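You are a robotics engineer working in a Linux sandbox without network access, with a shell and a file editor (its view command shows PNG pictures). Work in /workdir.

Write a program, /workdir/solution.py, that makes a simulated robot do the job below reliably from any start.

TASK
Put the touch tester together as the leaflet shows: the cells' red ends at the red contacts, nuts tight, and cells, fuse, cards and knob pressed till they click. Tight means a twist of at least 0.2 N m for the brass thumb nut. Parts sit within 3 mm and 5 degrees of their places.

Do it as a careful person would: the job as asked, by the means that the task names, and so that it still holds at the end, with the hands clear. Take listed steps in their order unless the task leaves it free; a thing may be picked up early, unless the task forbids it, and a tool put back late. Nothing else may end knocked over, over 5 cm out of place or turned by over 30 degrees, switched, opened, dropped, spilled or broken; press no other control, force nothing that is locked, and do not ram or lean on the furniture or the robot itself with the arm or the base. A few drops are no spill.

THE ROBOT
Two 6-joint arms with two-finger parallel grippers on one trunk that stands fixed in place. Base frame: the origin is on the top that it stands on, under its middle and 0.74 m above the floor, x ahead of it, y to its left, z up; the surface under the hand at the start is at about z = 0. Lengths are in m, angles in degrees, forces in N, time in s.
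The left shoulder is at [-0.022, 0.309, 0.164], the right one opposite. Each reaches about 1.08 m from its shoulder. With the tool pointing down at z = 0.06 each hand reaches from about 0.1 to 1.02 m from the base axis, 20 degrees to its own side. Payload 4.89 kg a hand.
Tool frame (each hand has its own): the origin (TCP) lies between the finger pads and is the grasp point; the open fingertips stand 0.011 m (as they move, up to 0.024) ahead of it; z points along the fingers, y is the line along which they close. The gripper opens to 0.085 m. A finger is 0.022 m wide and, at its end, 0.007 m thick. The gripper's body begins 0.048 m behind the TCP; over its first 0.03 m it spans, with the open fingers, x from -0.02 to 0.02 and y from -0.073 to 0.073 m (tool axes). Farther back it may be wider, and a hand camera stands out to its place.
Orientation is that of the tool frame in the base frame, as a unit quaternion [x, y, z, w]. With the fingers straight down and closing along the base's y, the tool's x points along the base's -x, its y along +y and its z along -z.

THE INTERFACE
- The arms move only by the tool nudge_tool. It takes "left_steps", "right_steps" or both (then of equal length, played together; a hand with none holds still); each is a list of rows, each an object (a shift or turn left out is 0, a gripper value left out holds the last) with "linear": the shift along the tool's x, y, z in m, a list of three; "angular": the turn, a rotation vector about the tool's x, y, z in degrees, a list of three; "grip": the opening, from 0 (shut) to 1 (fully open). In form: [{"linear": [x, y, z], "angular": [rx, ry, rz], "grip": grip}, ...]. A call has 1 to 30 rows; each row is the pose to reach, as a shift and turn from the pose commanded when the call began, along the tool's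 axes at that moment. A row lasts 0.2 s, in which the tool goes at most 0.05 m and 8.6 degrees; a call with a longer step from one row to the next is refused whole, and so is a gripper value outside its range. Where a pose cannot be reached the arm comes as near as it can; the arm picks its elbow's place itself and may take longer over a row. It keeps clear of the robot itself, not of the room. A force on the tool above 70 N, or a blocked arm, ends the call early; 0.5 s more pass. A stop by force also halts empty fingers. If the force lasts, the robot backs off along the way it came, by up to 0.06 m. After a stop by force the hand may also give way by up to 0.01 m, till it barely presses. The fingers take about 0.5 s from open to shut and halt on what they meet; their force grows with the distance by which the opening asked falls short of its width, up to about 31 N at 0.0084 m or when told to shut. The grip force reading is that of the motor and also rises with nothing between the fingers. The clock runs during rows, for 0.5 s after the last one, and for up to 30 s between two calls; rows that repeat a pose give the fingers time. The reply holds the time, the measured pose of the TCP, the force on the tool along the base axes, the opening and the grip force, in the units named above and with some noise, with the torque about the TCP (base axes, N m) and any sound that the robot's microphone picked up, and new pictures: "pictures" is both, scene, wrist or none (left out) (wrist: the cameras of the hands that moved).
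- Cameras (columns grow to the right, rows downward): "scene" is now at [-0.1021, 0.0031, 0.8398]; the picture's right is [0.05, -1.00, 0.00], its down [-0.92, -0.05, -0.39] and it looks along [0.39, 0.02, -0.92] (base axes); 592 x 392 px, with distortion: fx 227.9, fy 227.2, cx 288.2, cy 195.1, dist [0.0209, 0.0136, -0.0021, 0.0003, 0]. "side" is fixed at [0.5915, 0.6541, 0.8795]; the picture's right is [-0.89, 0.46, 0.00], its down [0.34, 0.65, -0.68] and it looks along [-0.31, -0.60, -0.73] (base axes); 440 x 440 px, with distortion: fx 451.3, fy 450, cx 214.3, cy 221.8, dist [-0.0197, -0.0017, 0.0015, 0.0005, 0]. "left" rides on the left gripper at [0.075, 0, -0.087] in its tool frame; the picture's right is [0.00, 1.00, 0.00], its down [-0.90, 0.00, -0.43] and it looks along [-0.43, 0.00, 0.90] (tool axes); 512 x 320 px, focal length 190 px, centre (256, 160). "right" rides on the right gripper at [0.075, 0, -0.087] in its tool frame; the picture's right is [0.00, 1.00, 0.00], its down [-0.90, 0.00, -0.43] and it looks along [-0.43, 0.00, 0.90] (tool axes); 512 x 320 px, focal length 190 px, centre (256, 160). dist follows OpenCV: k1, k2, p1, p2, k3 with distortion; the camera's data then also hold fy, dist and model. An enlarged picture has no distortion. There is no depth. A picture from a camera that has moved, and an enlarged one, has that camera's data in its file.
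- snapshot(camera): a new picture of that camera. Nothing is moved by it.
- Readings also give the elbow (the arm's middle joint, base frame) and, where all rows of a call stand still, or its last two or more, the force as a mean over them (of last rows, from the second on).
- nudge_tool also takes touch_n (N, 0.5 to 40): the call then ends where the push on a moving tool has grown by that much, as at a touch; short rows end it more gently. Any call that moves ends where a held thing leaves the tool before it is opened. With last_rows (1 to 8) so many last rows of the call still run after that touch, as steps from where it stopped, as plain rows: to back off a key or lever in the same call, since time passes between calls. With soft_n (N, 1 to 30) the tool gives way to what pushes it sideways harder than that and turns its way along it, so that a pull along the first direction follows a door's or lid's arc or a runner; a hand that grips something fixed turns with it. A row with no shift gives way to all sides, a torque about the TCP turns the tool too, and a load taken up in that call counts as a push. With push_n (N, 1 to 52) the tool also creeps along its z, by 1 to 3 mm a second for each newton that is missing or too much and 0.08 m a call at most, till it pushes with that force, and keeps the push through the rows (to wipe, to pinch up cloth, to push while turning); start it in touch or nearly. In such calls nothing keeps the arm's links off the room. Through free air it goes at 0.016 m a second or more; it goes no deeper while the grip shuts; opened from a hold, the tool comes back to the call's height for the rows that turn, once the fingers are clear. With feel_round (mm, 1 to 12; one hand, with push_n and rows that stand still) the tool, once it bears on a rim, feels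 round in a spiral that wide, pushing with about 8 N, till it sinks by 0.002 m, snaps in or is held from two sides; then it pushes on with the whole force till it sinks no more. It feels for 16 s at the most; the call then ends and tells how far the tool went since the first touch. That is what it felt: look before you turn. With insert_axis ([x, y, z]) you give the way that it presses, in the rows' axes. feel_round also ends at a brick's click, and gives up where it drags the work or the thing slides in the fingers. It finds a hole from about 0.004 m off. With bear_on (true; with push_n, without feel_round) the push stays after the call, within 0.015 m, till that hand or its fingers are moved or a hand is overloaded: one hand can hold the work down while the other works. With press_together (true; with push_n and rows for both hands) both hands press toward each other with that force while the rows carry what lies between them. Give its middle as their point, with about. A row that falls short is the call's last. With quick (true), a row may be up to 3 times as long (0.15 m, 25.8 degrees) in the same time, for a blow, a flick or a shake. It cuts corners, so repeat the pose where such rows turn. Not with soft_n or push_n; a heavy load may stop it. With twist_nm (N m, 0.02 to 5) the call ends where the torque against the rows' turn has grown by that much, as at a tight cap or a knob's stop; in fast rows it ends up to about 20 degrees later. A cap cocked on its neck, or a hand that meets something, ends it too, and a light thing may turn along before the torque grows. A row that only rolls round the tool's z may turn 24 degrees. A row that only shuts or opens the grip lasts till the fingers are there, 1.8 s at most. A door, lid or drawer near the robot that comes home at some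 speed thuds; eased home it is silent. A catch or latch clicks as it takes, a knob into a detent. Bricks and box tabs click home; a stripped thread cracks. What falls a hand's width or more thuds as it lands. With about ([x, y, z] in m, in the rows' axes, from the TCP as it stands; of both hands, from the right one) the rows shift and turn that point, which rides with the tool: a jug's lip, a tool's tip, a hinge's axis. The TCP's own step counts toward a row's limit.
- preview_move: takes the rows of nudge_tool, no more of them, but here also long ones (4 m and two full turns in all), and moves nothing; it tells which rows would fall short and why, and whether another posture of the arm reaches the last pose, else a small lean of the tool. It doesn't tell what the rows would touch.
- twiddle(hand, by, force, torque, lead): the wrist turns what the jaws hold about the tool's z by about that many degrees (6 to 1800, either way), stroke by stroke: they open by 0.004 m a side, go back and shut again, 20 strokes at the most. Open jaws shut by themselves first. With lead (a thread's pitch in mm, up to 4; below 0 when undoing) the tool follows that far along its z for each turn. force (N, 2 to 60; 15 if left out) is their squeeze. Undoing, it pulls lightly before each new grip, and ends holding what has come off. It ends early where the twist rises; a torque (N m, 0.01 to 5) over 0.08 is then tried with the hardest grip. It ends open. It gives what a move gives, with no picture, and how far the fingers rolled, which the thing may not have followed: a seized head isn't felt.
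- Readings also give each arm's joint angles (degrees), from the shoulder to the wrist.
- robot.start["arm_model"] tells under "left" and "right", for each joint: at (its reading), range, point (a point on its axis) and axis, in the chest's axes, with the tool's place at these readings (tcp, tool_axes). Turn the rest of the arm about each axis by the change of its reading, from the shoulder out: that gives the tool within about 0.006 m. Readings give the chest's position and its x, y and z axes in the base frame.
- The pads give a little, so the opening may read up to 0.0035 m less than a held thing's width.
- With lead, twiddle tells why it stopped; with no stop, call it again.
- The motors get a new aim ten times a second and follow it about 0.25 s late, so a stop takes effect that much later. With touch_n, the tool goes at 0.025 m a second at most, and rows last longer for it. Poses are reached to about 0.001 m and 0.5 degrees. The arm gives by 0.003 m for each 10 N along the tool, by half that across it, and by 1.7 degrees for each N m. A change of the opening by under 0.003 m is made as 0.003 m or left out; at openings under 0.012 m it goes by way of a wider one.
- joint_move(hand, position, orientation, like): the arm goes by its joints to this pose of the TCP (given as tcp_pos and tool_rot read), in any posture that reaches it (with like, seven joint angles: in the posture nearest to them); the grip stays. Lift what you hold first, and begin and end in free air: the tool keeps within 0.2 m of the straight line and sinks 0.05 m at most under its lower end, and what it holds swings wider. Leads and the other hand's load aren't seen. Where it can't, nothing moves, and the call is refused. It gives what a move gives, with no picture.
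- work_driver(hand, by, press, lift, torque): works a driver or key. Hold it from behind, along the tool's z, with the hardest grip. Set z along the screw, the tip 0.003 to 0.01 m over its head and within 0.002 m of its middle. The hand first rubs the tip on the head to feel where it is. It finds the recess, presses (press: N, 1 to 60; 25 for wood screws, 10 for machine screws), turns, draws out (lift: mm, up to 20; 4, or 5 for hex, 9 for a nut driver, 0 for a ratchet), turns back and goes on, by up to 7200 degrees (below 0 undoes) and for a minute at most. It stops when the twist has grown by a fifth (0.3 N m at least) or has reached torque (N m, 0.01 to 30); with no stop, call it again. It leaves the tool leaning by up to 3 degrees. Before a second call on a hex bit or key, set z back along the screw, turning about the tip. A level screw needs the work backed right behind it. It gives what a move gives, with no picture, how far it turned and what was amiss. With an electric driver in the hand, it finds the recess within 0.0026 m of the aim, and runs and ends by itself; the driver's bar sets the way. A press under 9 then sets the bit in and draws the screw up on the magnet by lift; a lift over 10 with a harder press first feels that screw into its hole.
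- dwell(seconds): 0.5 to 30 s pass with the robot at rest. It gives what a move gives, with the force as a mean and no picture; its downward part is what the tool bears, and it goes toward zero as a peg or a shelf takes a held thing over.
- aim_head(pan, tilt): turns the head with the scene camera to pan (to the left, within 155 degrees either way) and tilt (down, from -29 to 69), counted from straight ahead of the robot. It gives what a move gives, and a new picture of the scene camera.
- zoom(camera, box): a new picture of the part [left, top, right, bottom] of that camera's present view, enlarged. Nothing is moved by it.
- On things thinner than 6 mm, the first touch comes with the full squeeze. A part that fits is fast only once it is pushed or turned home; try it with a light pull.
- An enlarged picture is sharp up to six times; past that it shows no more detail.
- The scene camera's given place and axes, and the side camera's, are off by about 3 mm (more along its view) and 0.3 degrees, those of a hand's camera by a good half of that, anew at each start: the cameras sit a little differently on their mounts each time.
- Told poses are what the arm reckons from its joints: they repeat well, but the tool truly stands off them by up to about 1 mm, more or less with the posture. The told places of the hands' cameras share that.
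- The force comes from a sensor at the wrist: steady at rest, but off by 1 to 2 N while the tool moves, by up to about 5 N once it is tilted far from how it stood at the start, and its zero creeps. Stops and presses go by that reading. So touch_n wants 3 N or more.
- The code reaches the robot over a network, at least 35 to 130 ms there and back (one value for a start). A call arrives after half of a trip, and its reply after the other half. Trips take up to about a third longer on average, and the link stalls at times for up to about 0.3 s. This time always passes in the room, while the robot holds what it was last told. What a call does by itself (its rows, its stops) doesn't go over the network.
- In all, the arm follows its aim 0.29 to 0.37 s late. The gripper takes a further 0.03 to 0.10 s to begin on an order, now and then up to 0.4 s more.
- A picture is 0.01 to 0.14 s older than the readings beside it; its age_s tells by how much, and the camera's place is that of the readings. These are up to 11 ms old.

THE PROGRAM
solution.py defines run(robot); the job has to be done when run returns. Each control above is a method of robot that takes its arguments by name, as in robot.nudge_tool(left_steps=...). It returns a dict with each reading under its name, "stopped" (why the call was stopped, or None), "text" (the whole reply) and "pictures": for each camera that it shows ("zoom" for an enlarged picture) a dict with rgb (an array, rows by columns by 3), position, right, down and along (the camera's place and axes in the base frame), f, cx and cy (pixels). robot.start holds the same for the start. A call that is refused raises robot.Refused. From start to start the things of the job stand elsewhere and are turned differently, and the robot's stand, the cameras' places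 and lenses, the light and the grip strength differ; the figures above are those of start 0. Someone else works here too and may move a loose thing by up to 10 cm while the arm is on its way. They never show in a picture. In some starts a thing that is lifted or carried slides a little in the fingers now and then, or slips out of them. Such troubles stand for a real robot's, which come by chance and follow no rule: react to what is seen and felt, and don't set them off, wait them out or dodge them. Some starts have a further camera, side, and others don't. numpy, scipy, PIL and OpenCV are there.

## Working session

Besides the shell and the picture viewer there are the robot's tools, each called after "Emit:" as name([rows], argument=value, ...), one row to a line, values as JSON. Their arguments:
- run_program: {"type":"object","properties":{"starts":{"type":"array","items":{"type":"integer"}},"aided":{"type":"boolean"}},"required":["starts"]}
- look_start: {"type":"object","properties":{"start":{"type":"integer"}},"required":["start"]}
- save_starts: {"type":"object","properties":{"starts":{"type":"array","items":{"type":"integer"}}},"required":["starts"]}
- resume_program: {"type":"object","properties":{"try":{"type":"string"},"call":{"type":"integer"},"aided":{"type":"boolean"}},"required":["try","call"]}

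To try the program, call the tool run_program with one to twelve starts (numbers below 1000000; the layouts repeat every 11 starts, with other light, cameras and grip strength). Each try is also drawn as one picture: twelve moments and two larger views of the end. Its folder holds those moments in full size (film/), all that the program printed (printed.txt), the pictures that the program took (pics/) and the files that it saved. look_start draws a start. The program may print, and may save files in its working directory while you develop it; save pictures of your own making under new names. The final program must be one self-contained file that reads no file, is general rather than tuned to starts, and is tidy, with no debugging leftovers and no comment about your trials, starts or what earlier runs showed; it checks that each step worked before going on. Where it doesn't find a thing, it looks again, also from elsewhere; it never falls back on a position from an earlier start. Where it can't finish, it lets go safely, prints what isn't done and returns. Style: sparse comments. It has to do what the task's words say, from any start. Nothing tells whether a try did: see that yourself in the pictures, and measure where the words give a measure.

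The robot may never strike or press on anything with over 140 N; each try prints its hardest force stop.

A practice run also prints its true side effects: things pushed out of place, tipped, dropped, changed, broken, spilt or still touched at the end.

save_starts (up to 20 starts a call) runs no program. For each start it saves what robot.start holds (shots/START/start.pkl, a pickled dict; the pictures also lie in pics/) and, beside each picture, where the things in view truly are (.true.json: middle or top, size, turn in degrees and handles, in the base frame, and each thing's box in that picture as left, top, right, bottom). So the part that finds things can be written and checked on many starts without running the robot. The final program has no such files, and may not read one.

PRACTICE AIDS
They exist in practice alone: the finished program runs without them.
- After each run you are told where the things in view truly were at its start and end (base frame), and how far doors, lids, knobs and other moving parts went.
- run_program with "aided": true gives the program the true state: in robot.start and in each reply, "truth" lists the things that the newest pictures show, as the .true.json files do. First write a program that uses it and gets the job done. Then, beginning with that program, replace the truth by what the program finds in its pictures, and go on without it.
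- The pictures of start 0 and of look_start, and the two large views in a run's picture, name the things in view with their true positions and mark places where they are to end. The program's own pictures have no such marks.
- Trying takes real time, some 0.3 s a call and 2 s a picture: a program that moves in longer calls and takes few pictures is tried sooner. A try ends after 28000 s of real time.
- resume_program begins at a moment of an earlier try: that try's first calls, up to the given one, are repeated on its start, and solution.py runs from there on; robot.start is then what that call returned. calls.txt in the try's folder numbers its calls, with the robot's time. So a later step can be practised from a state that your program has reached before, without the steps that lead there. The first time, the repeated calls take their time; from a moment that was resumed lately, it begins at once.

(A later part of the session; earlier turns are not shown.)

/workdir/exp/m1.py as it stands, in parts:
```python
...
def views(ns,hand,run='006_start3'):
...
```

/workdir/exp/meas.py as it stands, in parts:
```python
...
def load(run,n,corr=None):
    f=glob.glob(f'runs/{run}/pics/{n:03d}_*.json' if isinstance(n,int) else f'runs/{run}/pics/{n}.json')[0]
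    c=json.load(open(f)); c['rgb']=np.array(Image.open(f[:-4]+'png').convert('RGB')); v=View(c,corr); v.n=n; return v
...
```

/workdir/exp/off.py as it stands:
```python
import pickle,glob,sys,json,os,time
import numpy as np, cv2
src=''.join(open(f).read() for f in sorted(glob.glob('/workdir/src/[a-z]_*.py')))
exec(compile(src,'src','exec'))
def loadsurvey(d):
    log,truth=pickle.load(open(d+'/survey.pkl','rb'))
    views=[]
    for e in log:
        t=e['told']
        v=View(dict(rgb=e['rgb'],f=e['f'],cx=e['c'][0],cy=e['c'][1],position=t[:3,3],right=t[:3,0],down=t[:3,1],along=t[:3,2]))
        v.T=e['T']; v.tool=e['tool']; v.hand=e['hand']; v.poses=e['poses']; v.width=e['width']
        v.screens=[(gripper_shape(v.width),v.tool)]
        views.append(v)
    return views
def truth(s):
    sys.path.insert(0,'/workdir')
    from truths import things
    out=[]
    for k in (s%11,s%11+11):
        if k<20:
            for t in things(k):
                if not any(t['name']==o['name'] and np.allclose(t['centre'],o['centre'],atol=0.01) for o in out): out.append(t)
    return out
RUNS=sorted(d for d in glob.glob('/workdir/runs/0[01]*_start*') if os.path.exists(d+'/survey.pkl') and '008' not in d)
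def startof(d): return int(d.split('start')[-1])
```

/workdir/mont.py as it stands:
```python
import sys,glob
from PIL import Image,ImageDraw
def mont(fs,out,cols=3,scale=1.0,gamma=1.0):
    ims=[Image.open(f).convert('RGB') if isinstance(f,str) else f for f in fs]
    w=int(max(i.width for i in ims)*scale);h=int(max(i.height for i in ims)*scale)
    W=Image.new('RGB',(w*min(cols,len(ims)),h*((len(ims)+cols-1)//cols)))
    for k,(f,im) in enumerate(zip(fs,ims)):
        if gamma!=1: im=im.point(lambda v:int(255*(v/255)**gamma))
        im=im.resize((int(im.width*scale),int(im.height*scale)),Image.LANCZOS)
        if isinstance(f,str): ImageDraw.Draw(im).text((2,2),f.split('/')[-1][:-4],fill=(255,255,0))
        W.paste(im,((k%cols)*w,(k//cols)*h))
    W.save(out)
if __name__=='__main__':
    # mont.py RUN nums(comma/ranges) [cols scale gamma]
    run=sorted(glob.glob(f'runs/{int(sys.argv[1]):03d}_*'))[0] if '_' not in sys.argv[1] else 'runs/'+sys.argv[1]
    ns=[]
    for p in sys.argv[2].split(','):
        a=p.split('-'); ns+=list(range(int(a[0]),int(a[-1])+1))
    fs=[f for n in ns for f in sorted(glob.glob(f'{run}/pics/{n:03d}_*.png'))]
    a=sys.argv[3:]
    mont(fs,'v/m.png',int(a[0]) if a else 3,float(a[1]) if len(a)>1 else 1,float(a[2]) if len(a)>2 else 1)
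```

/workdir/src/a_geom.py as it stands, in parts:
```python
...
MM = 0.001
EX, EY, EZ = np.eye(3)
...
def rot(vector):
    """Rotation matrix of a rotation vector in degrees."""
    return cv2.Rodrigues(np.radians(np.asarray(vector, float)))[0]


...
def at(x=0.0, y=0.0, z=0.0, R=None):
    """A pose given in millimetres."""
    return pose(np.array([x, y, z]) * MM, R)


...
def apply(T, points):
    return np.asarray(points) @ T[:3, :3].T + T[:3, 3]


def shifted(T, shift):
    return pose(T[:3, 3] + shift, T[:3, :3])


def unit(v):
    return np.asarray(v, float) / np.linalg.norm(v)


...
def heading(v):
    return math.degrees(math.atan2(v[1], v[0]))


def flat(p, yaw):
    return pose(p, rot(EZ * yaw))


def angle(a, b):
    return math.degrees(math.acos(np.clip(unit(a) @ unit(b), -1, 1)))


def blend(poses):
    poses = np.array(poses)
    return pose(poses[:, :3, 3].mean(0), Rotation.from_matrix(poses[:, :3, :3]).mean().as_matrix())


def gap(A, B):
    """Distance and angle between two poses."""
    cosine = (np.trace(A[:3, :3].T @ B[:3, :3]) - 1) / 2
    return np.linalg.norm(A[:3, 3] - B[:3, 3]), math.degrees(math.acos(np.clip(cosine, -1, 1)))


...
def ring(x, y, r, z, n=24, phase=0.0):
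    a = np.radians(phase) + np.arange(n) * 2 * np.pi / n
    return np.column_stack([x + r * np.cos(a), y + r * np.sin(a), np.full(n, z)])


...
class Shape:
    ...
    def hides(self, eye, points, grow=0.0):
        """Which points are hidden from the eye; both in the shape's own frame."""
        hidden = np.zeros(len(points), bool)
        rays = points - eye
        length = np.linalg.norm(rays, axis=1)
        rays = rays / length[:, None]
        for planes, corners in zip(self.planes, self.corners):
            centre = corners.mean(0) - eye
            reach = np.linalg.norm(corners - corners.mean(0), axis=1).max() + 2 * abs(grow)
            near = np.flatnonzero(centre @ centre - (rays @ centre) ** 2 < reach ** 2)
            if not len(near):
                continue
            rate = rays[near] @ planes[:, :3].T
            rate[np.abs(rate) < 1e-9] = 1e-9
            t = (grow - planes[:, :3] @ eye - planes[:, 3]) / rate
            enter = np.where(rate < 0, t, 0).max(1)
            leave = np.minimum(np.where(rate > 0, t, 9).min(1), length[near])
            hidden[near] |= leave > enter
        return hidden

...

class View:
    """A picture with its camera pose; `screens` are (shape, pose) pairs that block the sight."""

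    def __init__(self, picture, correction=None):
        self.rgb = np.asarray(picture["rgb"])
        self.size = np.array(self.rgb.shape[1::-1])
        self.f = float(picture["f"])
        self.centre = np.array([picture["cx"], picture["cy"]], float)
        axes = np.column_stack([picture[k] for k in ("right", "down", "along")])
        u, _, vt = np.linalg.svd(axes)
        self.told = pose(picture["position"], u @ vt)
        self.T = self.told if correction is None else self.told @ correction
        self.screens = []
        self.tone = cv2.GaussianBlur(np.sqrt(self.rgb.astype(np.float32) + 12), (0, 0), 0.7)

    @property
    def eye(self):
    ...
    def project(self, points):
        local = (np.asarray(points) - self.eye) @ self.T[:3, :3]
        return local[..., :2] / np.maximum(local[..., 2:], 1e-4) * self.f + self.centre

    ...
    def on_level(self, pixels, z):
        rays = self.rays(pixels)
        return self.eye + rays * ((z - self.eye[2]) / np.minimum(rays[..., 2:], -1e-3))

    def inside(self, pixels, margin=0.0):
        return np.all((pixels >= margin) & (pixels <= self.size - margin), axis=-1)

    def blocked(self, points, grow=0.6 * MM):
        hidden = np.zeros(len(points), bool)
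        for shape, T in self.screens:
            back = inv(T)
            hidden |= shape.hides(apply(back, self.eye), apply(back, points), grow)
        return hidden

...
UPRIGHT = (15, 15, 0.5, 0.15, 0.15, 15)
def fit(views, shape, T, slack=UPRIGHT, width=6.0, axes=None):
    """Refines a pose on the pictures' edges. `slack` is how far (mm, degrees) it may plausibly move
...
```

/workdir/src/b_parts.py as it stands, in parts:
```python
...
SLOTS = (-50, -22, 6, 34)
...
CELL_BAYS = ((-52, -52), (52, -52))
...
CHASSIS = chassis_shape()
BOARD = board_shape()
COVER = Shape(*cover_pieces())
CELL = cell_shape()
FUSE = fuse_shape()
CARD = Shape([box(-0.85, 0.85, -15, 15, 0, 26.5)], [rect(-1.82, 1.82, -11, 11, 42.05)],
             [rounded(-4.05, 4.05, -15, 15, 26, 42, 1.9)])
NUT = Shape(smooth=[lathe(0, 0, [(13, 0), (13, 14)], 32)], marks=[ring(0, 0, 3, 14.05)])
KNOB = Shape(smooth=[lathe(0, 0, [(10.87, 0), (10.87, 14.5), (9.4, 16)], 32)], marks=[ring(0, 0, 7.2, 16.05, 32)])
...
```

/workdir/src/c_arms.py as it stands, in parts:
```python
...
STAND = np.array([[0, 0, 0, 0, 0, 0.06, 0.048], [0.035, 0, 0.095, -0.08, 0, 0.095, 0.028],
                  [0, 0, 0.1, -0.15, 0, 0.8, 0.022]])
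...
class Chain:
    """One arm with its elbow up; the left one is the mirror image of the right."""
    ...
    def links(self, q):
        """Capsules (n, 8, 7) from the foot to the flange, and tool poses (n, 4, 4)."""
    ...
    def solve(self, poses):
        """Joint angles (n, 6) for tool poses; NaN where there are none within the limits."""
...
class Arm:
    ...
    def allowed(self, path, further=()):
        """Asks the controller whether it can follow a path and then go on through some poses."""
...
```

```bash
cd /workdir
python - <<'EOF'
s=open('/workdir/src/a_geom.py').read()
s=s.replace('''        self.screens = []
        self.tone''','''        self.screens = []
        self.bars = np.zeros((0, 7))
        self.labels = None
        self.tone''')
s=s.replace('''        hidden = np.zeros(len(points), bool)
        for shape, T in self.screens:
''','''        hidden = sight_gaps(self.eye, points, self.bars) < 0
        for shape, T in self.screens:
''')
s=s.replace('''class View:
    """A picture with its camera pose; `screens` are (shape, pose) pairs that block the sight."""
''','''def sight_gaps(eye, points, capsules):
    """How near the lines from the eye to the points come to capsules (rows: two ends and a radius)."""
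    ray, run, off = (points - eye)[:, None], capsules[:, 3:6] - capsules[:, :3], eye - capsules[:, :3]
    rr, cc, rc = (ray * ray).sum(-1), (run * run).sum(-1) + 1e-9, (ray * run).sum(-1)
    ro, co = (ray * off).sum(-1), (run * off).sum(-1)
    s = np.clip((rc * co - ro * cc) / np.maximum(rr * cc - rc * rc, 1e-15), 0, 1)
    t = np.clip((rc * s + co) / cc, 0, 1)
    s = np.clip((rc * t - ro) / rr, 0, 1)
    return (np.linalg.norm(off + ray * s[..., None] - run * t[..., None], axis=-1) - capsules[:, 6]).min(1, initial=1.0)


class View:
    """A picture with its camera pose; `screens` (shape, pose) and `bars` (capsules) block the sight."""
''')
open('/workdir/src/a_geom.py','w').write(s)
EOF
cat > src/d_sight.py <<'EOF'


# ---------------------------------------------------------------- finding things by colour

HUES = {MAT: (172, 202, 0.17, 0.43), RED: (335, 371, 0.4, 1.1), ORANGE: (11, 35, 0.4, 1.1), YELLOW: (35, 68, 0.33, 1.1),
        GREEN: (95, 160, 0.27, 1.1), BLUE: (210, 245, 0.46, 1.1), PURPLE: (250, 305, 0.3, 1.1)}
MAT_RGB = np.array([75.0, 101.0, 105.0])


def mat_colour(views):
    """How a camera shows the mat, which sets its white balance."""
    pixels = np.vstack([view.rgb[::4, ::4].reshape(-1, 3) for view in views]).astype(np.float32)
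    h, s, v = cv2.cvtColor(pixels[None], cv2.COLOR_RGB2HSV)[0].T
    teal = (h > 150) & (h < 210) & (s > 0.14) & (s < 0.45) & (v > 0.6 * np.median(v))
    return np.median(pixels[teal], axis=0) if teal.sum() > 500 else MAT_RGB


def paint(view, mat):
    """Sorts the pixels into colour classes."""
    rgb = cv2.GaussianBlur((view.rgb * MAT_RGB / mat).astype(np.float32), (0, 0), 0.8)
    h, s, v = cv2.split(cv2.cvtColor(rgb, cv2.COLOR_RGB2HSV))
    labels = np.full(h.shape, GREY, np.uint16)
    for colour, (h0, h1, s0, s1) in HUES.items():
        labels[((h - h0) % 360 < h1 - h0) & (s > s0) & (s < s1) & (v > 26)] = colour
    share = (labels == MAT).astype(np.float32)
    lit, cover = (cv2.GaussianBlur(cv2.resize(a, (64, 40), interpolation=cv2.INTER_AREA), (0, 0), 4)
                  for a in (share * v, share))
    light = cv2.resize((lit + 0.002 * MAT_RGB[2]) / (cover + 0.002), tuple(view.size))
    labels[(s < 0.17) & (v > 1.13 * light)] = WHITE
    view.labels = labels
    blank(view)


def blank(view):
    """Takes the pixels that show the robot or a screen out of the colour classes."""
    grid = np.stack(np.meshgrid(np.arange(4, view.size[0], 8), np.arange(4, view.size[1], 8)), -1)
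    hidden = view.blocked(view.on_level(grid.reshape(-1, 2), 0.02)).reshape(grid.shape[:2])
    view.labels[cv2.resize(hidden.astype(np.uint8), tuple(view.size), interpolation=cv2.INTER_NEAREST) > 0] = 0


def labels_at(view, points):
    pixels = view.project(points)
    x, y = np.moveaxis(np.clip(pixels, 0, view.size - 1).astype(int), -1, 0)
    return view.labels[y, x] * view.inside(pixels)


def steepness(view, point):
    return max(0.0, unit(view.eye - point)[2])


def agreement(views, kind, poses):
    """How well the colours in the pictures agree with a kind of thing at each of the poses."""
    points = np.einsum("nij,kj->nki", poses[:, :3, :3], kind.probes) + poses[:, None, :3, 3]
    hits, seen = np.full(points.shape[:2], 0.01), np.full(points.shape[:2], 0.025)
    for view in views:
        labels, weight = labels_at(view, points), steepness(view, points.mean((0, 1))) ** 4
        hits += weight * (labels & kind.colours > 0)
        seen += weight * (labels > 0)
    return (hits / seen) @ kind.weights


def facing(views, point, reach, most=6):
    """The pictures that show the surroundings of a point best."""
    spots = point + np.vstack([ring(0, 0, r * reach, 0, 6) for r in (0.1, 0.5, 0.9)])
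    worth = [np.mean(labels_at(view, spots) > 0) * steepness(view, point) ** 3 for view in views]
    return [views[k] for k in np.argsort(worth)[::-1][:most] if worth[k] > 0.12 * max(worth) > 0]


def sites(views, kind):
    """Patches of the kind's telling colour, grouped by place: lists of (eye, ray)."""
    found = []
    for view in views:
        _, _, stats, centres = cv2.connectedComponentsWithStats((view.labels & kind.colour > 0).astype(np.uint8))
        pixels = centres[1:] + 0.5
        points = view.on_level(pixels, apply(kind.rests[0], kind.anchors[0])[2])
        areas = stats[1:, 4] * ((points - view.eye) @ view.T[:3, 2] / view.f / MM) ** 2
        whole = view.inside(stats[1:, :2], 1) & view.inside(stats[1:, :2] + stats[1:, 2:4], 1)
        for k in np.flatnonzero((areas > kind.area[0]) & (areas < kind.area[1]) & (stats[1:, 4] > 5)):
            found.append((steepness(view, points[k]) - 0.3 * (not whole[k]), points[k], view.eye, view.rays(pixels[k])))
    groups = []
    for _, point, eye, ray in sorted(found, key=lambda f: -f[0]):
        group = next((g for p, g in groups if np.linalg.norm(p - point) < 0.014), None)
        if group is not None:
            group.append((eye, ray))
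        elif -unit(ray)[2] > 0.5:
            groups.append((point, [(eye, ray)]))
    return groups


def guesses(kind, rest, rays):
    """Poses, for one way of lying, that put the kind's telling patch on one of the rays."""
    turned = np.array([flat((0, 0, 0), yaw) @ rest for yaw in kind.yaws])
    poses = []
    for (eye, ray), anchor, lift in itertools.product(rays, kind.anchors, kind.lifts):
        offsets = turned[:, :3, :3] @ anchor
        point = eye + ray * (apply(rest, anchor)[2] + lift - eye[2]) / ray[2]
        poses.append(turned.copy())
        poses[-1][:, :3, 3] = point - offsets
    return np.concatenate(poses)


def jiggle(views, kind, T, spread):
    """Tries small shifts and turns for a better agreement of colours."""
    chance = np.random.default_rng(0)
    middle = apply(T, kind.shape.middle)
    for scale in (1.0, 0.5):
        steps = chance.normal(0, scale * spread, (120, 3)) * (1, 1, 1 / max(kind.reach, 0.02))
        steps[0] = 0
        poses = np.array([flat(middle + (x, y, 0), math.degrees(a)) @ shifted(T, -middle) for x, y, a in steps])
        marks = agreement(views, kind, poses)
        best = poses[marks >= marks.max() - 0.012]
        T = blend(best) if gap(best[0], best[-1])[1] < 15 else best[0]
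    return T


def locate(views, kind, allowed, count=3):
    """Sightings (mark, pose) of a kind of thing at places that `allowed` accepts, the best first."""
    options = []
    for point, rays in sites(views, kind):
        shown = facing(views, point, 1.5 * kind.reach, 8 if kind.reach > 0.1 else 5) if allowed(point) else []
        best = []
        for rest in kind.rests if shown else ():
            poses = guesses(kind, rest, rays[:2])
            marks = agreement(shown, kind, poses)
            for _ in range(kind.tries):
                k = np.argmax(marks)
                best.append((marks[k], poses[k]))
                marks[np.einsum("nij,ij->n", poses[:, :3, :3], poses[k, :3, :3]) > 2.6] = 0
        if best and max(mark for mark, _ in best) > 0.55:
            options.append((max(mark for mark, _ in best), best, shown))
    sightings = []
    for top, best, shown in sorted(options, key=lambda o: -o[0])[:count]:
        fits = []
        for mark, T in best:
            if mark > top - 0.2:
                T = jiggle(shown, kind, T, 1.0 * MM + 0.03 * kind.reach)
                near = facing(shown, apply(T, kind.shape.middle), kind.reach, 4)
                pixel = np.mean([np.linalg.norm(view.eye - T[:3, 3]) / view.f for view in near] or [1])
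                T, score = fit(near, kind.shape, T, kind.slack, np.clip((1.5 * MM + 0.02 * kind.reach) / pixel, 2.5, 9))
                fits.append((score * agreement(shown, kind, T[None])[0] ** 2, T))
        sightings.append(max(fits, key=lambda f: f[0]))
    distinct = []
    for mark, T in sorted(sightings, key=lambda s: -s[0]):
        middle = apply(T, kind.shape.middle)
        if all(np.linalg.norm(middle - apply(U, kind.shape.middle)) > 0.014 for _, U in distinct):
            distinct.append((mark, T))
    return distinct
EOF
cat > src/b_partskinds.py <<'EOF'


# ---------------------------------------------------------------- how the parts look

GREY, MAT, RED, ORANGE, YELLOW, GREEN, BLUE, PURPLE, WHITE = (1 << k for k in range(9))
ANY = 511
CARD_COLOURS = {"red": RED, "blue": BLUE, "yellow": YELLOW, "white": WHITE}


def grid(xs, ys, zs):
    return np.array(list(itertools.product(xs, ys, zs)), float)


class Kind:
    """A part's shape and looks. `probes` are (colours, points) that must show so; the first is its telling patch,
    of `area` square millimetres, with its middle at one of the `anchors`. `rests` are the ways it can lie."""

    def __init__(self, name, shape, probes, anchors, area, rests=(np.eye(4),), yaws=range(0, 360, 10), lifts=(0,),
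                 slack=UPRIGHT, tries=1):
        self.name, self.shape, self.area, self.rests, self.yaws = name, shape, area, rests, yaws
        self.slack, self.tries = slack, tries
        self.colour = probes[0][0]
        self.anchors, self.lifts = np.array(anchors) * MM, np.array(lifts) * MM
        self.probes = np.vstack([points for _, points in probes]) * MM
        self.colours = np.concatenate([[colours] * len(points) for colours, points in probes])
        self.weights = np.concatenate([[1 / len(probes) / len(points)] * len(points) for _, points in probes])
        self.reach = np.linalg.norm(shape.points - shape.middle, axis=1).max()


def outline(x, y, z):
    sides = np.linspace(-0.85, 0.85, 5)
    return np.vstack([grid(sides * x, (-y, y), [z]), grid((-x, x), sides * y, [z])])


LOOSE = (15, 15, 8, 8, 8, 15)
SIDEWAYS, EDGEWAYS, HEADLONG = rot(EY * 90), rot(EX * 90), rot(EX * 180)
KINDS = [
    Kind("cover", COVER, [(c, grid((x - 5, x + 5), (57, 69), [3])) for x, c in zip(SLOTS, (RED, BLUE, YELLOW))]
         + [(WHITE, outline(99, 84, 3)), (ANY - WHITE, outline(111, 96, 3))],
         [(SLOTS[0], 63, 3)], (150, 900), yaws=range(0, 360, 4), lifts=(0, 36), slack=(15, 15, 3, 1, 1, 15)),
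    Kind("chassis", CHASSIS, [(RED, grid([34.5 + x for x, _ in CELL_BAYS], (-56, -48), [25])),
                              (ANY - MAT, outline(99, 84, 30)), (ANY - MAT, outline(99, 84, 2)),
                              (MAT, outline(122, 107, 20))],
         [(34.5 + x, y, 23) for x, y in CELL_BAYS], (18, 900), yaws=range(0, 360, 4), tries=2),
    Kind("board", BOARD, [(BLUE, grid((55, 65), (-5, 5), [9])), (GREEN, grid((-70, -64), (-10, 0, 10), [1.7])),
                          (GREEN | YELLOW, grid((-60, -36, -8, 20, 48, 70), (-20, 20), [1.7])),
                          (GREY, grid(SLOTS, (-12, 0, 12), [9]))],
         [(60, 0, 9)], (70, 700), yaws=range(0, 360, 4), lifts=(0, 7, 14, 21), slack=LOOSE),
    *[Kind(name + " card", CARD, [(colour, grid((-2.8, 2.8), (-13, -6, 6, 13), (29, 39))),
                                  (ANY - colour, grid([0], (-24, 24), [38]))],
           [(0, 0, 35)], (90, 1100), [at(z=5), at(z=4.05, R=SIDEWAYS), at(z=42, R=HEADLONG), at(z=15, R=EDGEWAYS)],
           slack=LOOSE, tries=2) for name, colour in CARD_COLOURS.items()],
    Kind("cell", CELL, [(PURPLE, grid((-28, -15, 0, 15), (-4, 4), (-4, 4))), (RED, grid([26], (-4, 4), (-4, 4)))],
         [(-6, 0, 0)], (350, 1700), [at(z=9)], lifts=(0, 6, 12), slack=LOOSE),
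    Kind("nut", NUT, [(YELLOW, ring(0, 0, 9, 12, 8)), (ANY - YELLOW, ring(0, 0, 21, 8, 8))],
         [(0, 0, 11)], (250, 1100), yaws=[0], lifts=(0, 7, 14), slack=(15, 15, 4, 3, 3, 0)),
    Kind("knob", KNOB, [(WHITE, ring(0, 0, 3.5, 16, 6)), (GREY, ring(0, 0, 9.3, 15, 8)), (MAT, ring(0, 0, 21, 8, 8))],
         [(0, 0, 16)], (60, 330), yaws=[0], lifts=(0, 7, 14), slack=(15, 15, 4, 3, 3, 0)),
    Kind("fuse", FUSE, [(ORANGE, grid([0], (-7.5, -3, 3, 7.5), (10, 17.5))), (GREY | WHITE, grid([0], (-4.7, 4.7), [4])),
                        (ANY - ORANGE, grid((-16, 16), (-16, 16), (-2, 30)))],
         [(0, 0, 13.7)], (45, 420), [at(z=2.3, R=SIDEWAYS), at(z=19.85, R=HEADLONG), at(z=9.5, R=EDGEWAYS)],
         lifts=(0, 6, 12), slack=(15, 15, 8, 15, 15, 15), tries=2),
]
KINDS = {kind.name: kind for kind in KINDS}
EOF
cat >> exp/off.py <<'EOF'
CH={'left':Chain([0.06,0.42,0.164]),'right':Chain([0.06,-0.42,0.164])}
def prep(views):
    mats={h:mat_colour([v for v in views if v.hand==h] or views) for h in CH}
    for v in views:
        caps={h:CH[h].links(CH[h].solve(v.poses[h]))[0][0] for h in CH}
        v.bars=np.vstack([STAND]+[c[:7] if h==v.hand else c for h,c in caps.items()])
        paint(v,mats[v.hand])
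    return views
TN={'cover':'tester cover','chassis':'touch tester chassis','board':'main board','cell':'cell','nut':'brass thumb nut','knob':'round knob','fuse':'fuse'}
def truthof(tr,name): return [t for t in tr if t['name']==TN.get(name,name.replace(' card',' model card'))]
PAL={GREY:(70,70,70),MAT:(0,110,110),RED:(255,0,0),ORANGE:(255,130,0),YELLOW:(255,255,0),GREEN:(0,255,0),BLUE:(0,0,255),PURPLE:(200,0,255),WHITE:(255,255,255)}
def labimg(v):
    im=np.zeros_like(v.rgb)
    for k,c in PAL.items(): im[v.labels==k]=c
    return im
EOF
cat > exp/p1.py <<'EOF'
exec(open('/workdir/exp/off.py').read())
print(pickle.load(open('shots/3/start.pkl','rb'))['arm_model']['left']['point'][0])
for d in RUNS[int(sys.argv[1]):int(sys.argv[2])]:
    t0=time.time(); views=prep(loadsurvey(d)); tr=truth(startof(d)); print(d[-11:],'prep',round(time.time()-t0,1))
    for name,kind in KINDS.items():
        t0=time.time()
        res=locate(views,kind,lambda p:-0.1<p[0]<0.5 and abs(p[1])<0.8,4)
        out=[]
        for m,T in res:
            c=apply(T,kind.shape.middle); ts=truthof(tr,name)
            e=min([np.linalg.norm(c-t['centre'])*1000 for t in ts] or [999])
            t=min(ts,key=lambda t:np.linalg.norm(c-t['centre'])) if ts else dict(yaw=0,tilt=0)
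            out.append(f"{m:.2f}({e:.0f}"+(f",y{(heading(T[:3,0])-t['yaw']+180)%360-180:.0f},t{angle(T[:3,2],EZ):.0f}/{t['tilt']})" if e<30 else ')'))
        print(f'   {name:12s}{time.time()-t0:.1f}s',' '.join(out))
EOF
python exp/p1.py 0 3
```

```text
[0.06, 0.42, 0.0]
/009_start5 prep 0.9
   cover       0.2s 0.75(2,y-0,t0/0)
   chassis     1.1s 0.57(1,y1,t0/0) 0.07(361) 0.06(300)
   board       0.4s 0.50(3,y-0,t1/0)
   red card    1.0s 0.63(2,y0,t2/1) 0.36(397)
   blue card   0.7s 0.45(2,y-179,t3/1) 0.38(465) 0.33(489)
   yellow card 0.8s 0.64(2,y0,t1/1) 0.30(606) 0.19(606)
   white card  0.8s 0.22(354) 0.14(499) 0.04(679) 0.02(625)
   cell        0.1s 0.69(3,y0,t2/9) 0.63(3,y0,t1/9)
   nut         0.2s 0.56(1,y-60,t0/0) 0.51(2,y-165,t0/0) 0.38(204) 0.23(610)
   knob        0.2s 0.52(2,y-105,t0/0) 0.11(417) 0.06(1054) 0.02(495)
   fuse        0.2s 0.62(2,y-31,t92/90)
/010_start0 prep 0.9
   cover       0.2s 0.78(2,y0,t0/0)
   chassis     1.3s 0.55(2,y0,t0/0) 0.04(154) 0.04(237)
   board       0.1s 0.29(2,y1,t3/0)
   red card    0.9s 0.50(2,y180,t2/1) 0.30(454)
   blue card   0.7s 0.57(2,y179,t1/1) 0.38(518) 0.34(547)
   yellow card 1.0s 0.48(0,y-3,t6/1) 0.20(665) 0.19(647) 0.19(659)
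   white card  0.8s 0.39(4,y0,t1/1) 0.09(932) 0.09(924) 0.03(588)
   cell        0.1s 0.63(4,y1,t0/9) 0.62(2,y-0,t1/9)
   nut         0.2s 0.62(1,y-112,t0/0) 0.57(1,y-140,t0/0) 0.35(177) 0.13(643)
   knob        0.1s 0.58(1,y174,t1/0) 0.02(1153) 0.02(1220)
   fuse        0.2s 0.34(4,y-4,t170/180)
/010_start1 prep 0.8
   cover       0.2s 0.91(2,y-0,t0/0)
   chassis     1.2s 0.51(3,y0,t0/0) 0.06(328) 0.05(119)
   board       0.2s 0.21(6,y-1,t2/8)
   red card    0.9s 0.59(3,y-180,t2/1) 0.31(479) 0.25(499)
   blue card   0.9s 0.70(3,y178,t2/1) 0.38(566) 0.27(552)
   yellow card 0.8s 0.74(2,y178,t2/1) 0.40(506) 0.19(762) 0.13(661)
   white card  0.5s 0.66(2,y180,t1/1) 0.57(793) 0.43(665) 0.13(325)
   cell        0.1s 0.70(2,y0,t1/63) 0.49(2,y0,t1/9)
   nut         0.1s 0.50(2,y91,t0/0) 0.49(3,y4,t0/0) 0.37(175) 0.18(668)
   knob        0.1s 0.57(2,y159,t1/0) 0.04(669)
   fuse        0.4s 0.77(3,y-157,t88/90) 0.55(820) 0.47(700) 0.37(657)
```

```bash
cd /workdir && cat > exp/p2.py <<'EOF'
exec(open('/workdir/exp/off.py').read())
from PIL import Image
from mont import mont
ims=[]
for spec in sys.argv[1:]:
    i,name=spec.split(':'); d=RUNS[int(i)]
    views=prep(loadsurvey(d)); p=np.array(truthof(truth(startof(d)),name)[0]['centre'])
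    for v in facing(views,p,0.03,4):
        c=v.project(p[None])[0]; r=int(KINDS[name].reach*1.3*v.f/np.linalg.norm(v.eye-p))+10
        for im in (np.clip(v.rgb*1.4,0,255).astype(np.uint8),labimg(v)):
            ims.append(Image.fromarray(im).crop((c[0]-r,c[1]-r,c[0]+r,c[1]+r)).resize((180,180),Image.LANCZOS))
    while len(ims)%8: ims.append(Image.new('RGB',(180,180)))
mont(ims,'v/m.png',8)
EOF
python exp/p2.py "0:white card" "1:white card" 1:board 2:board 1:fuse 1:knob && echo ok
```

```text
ok
```

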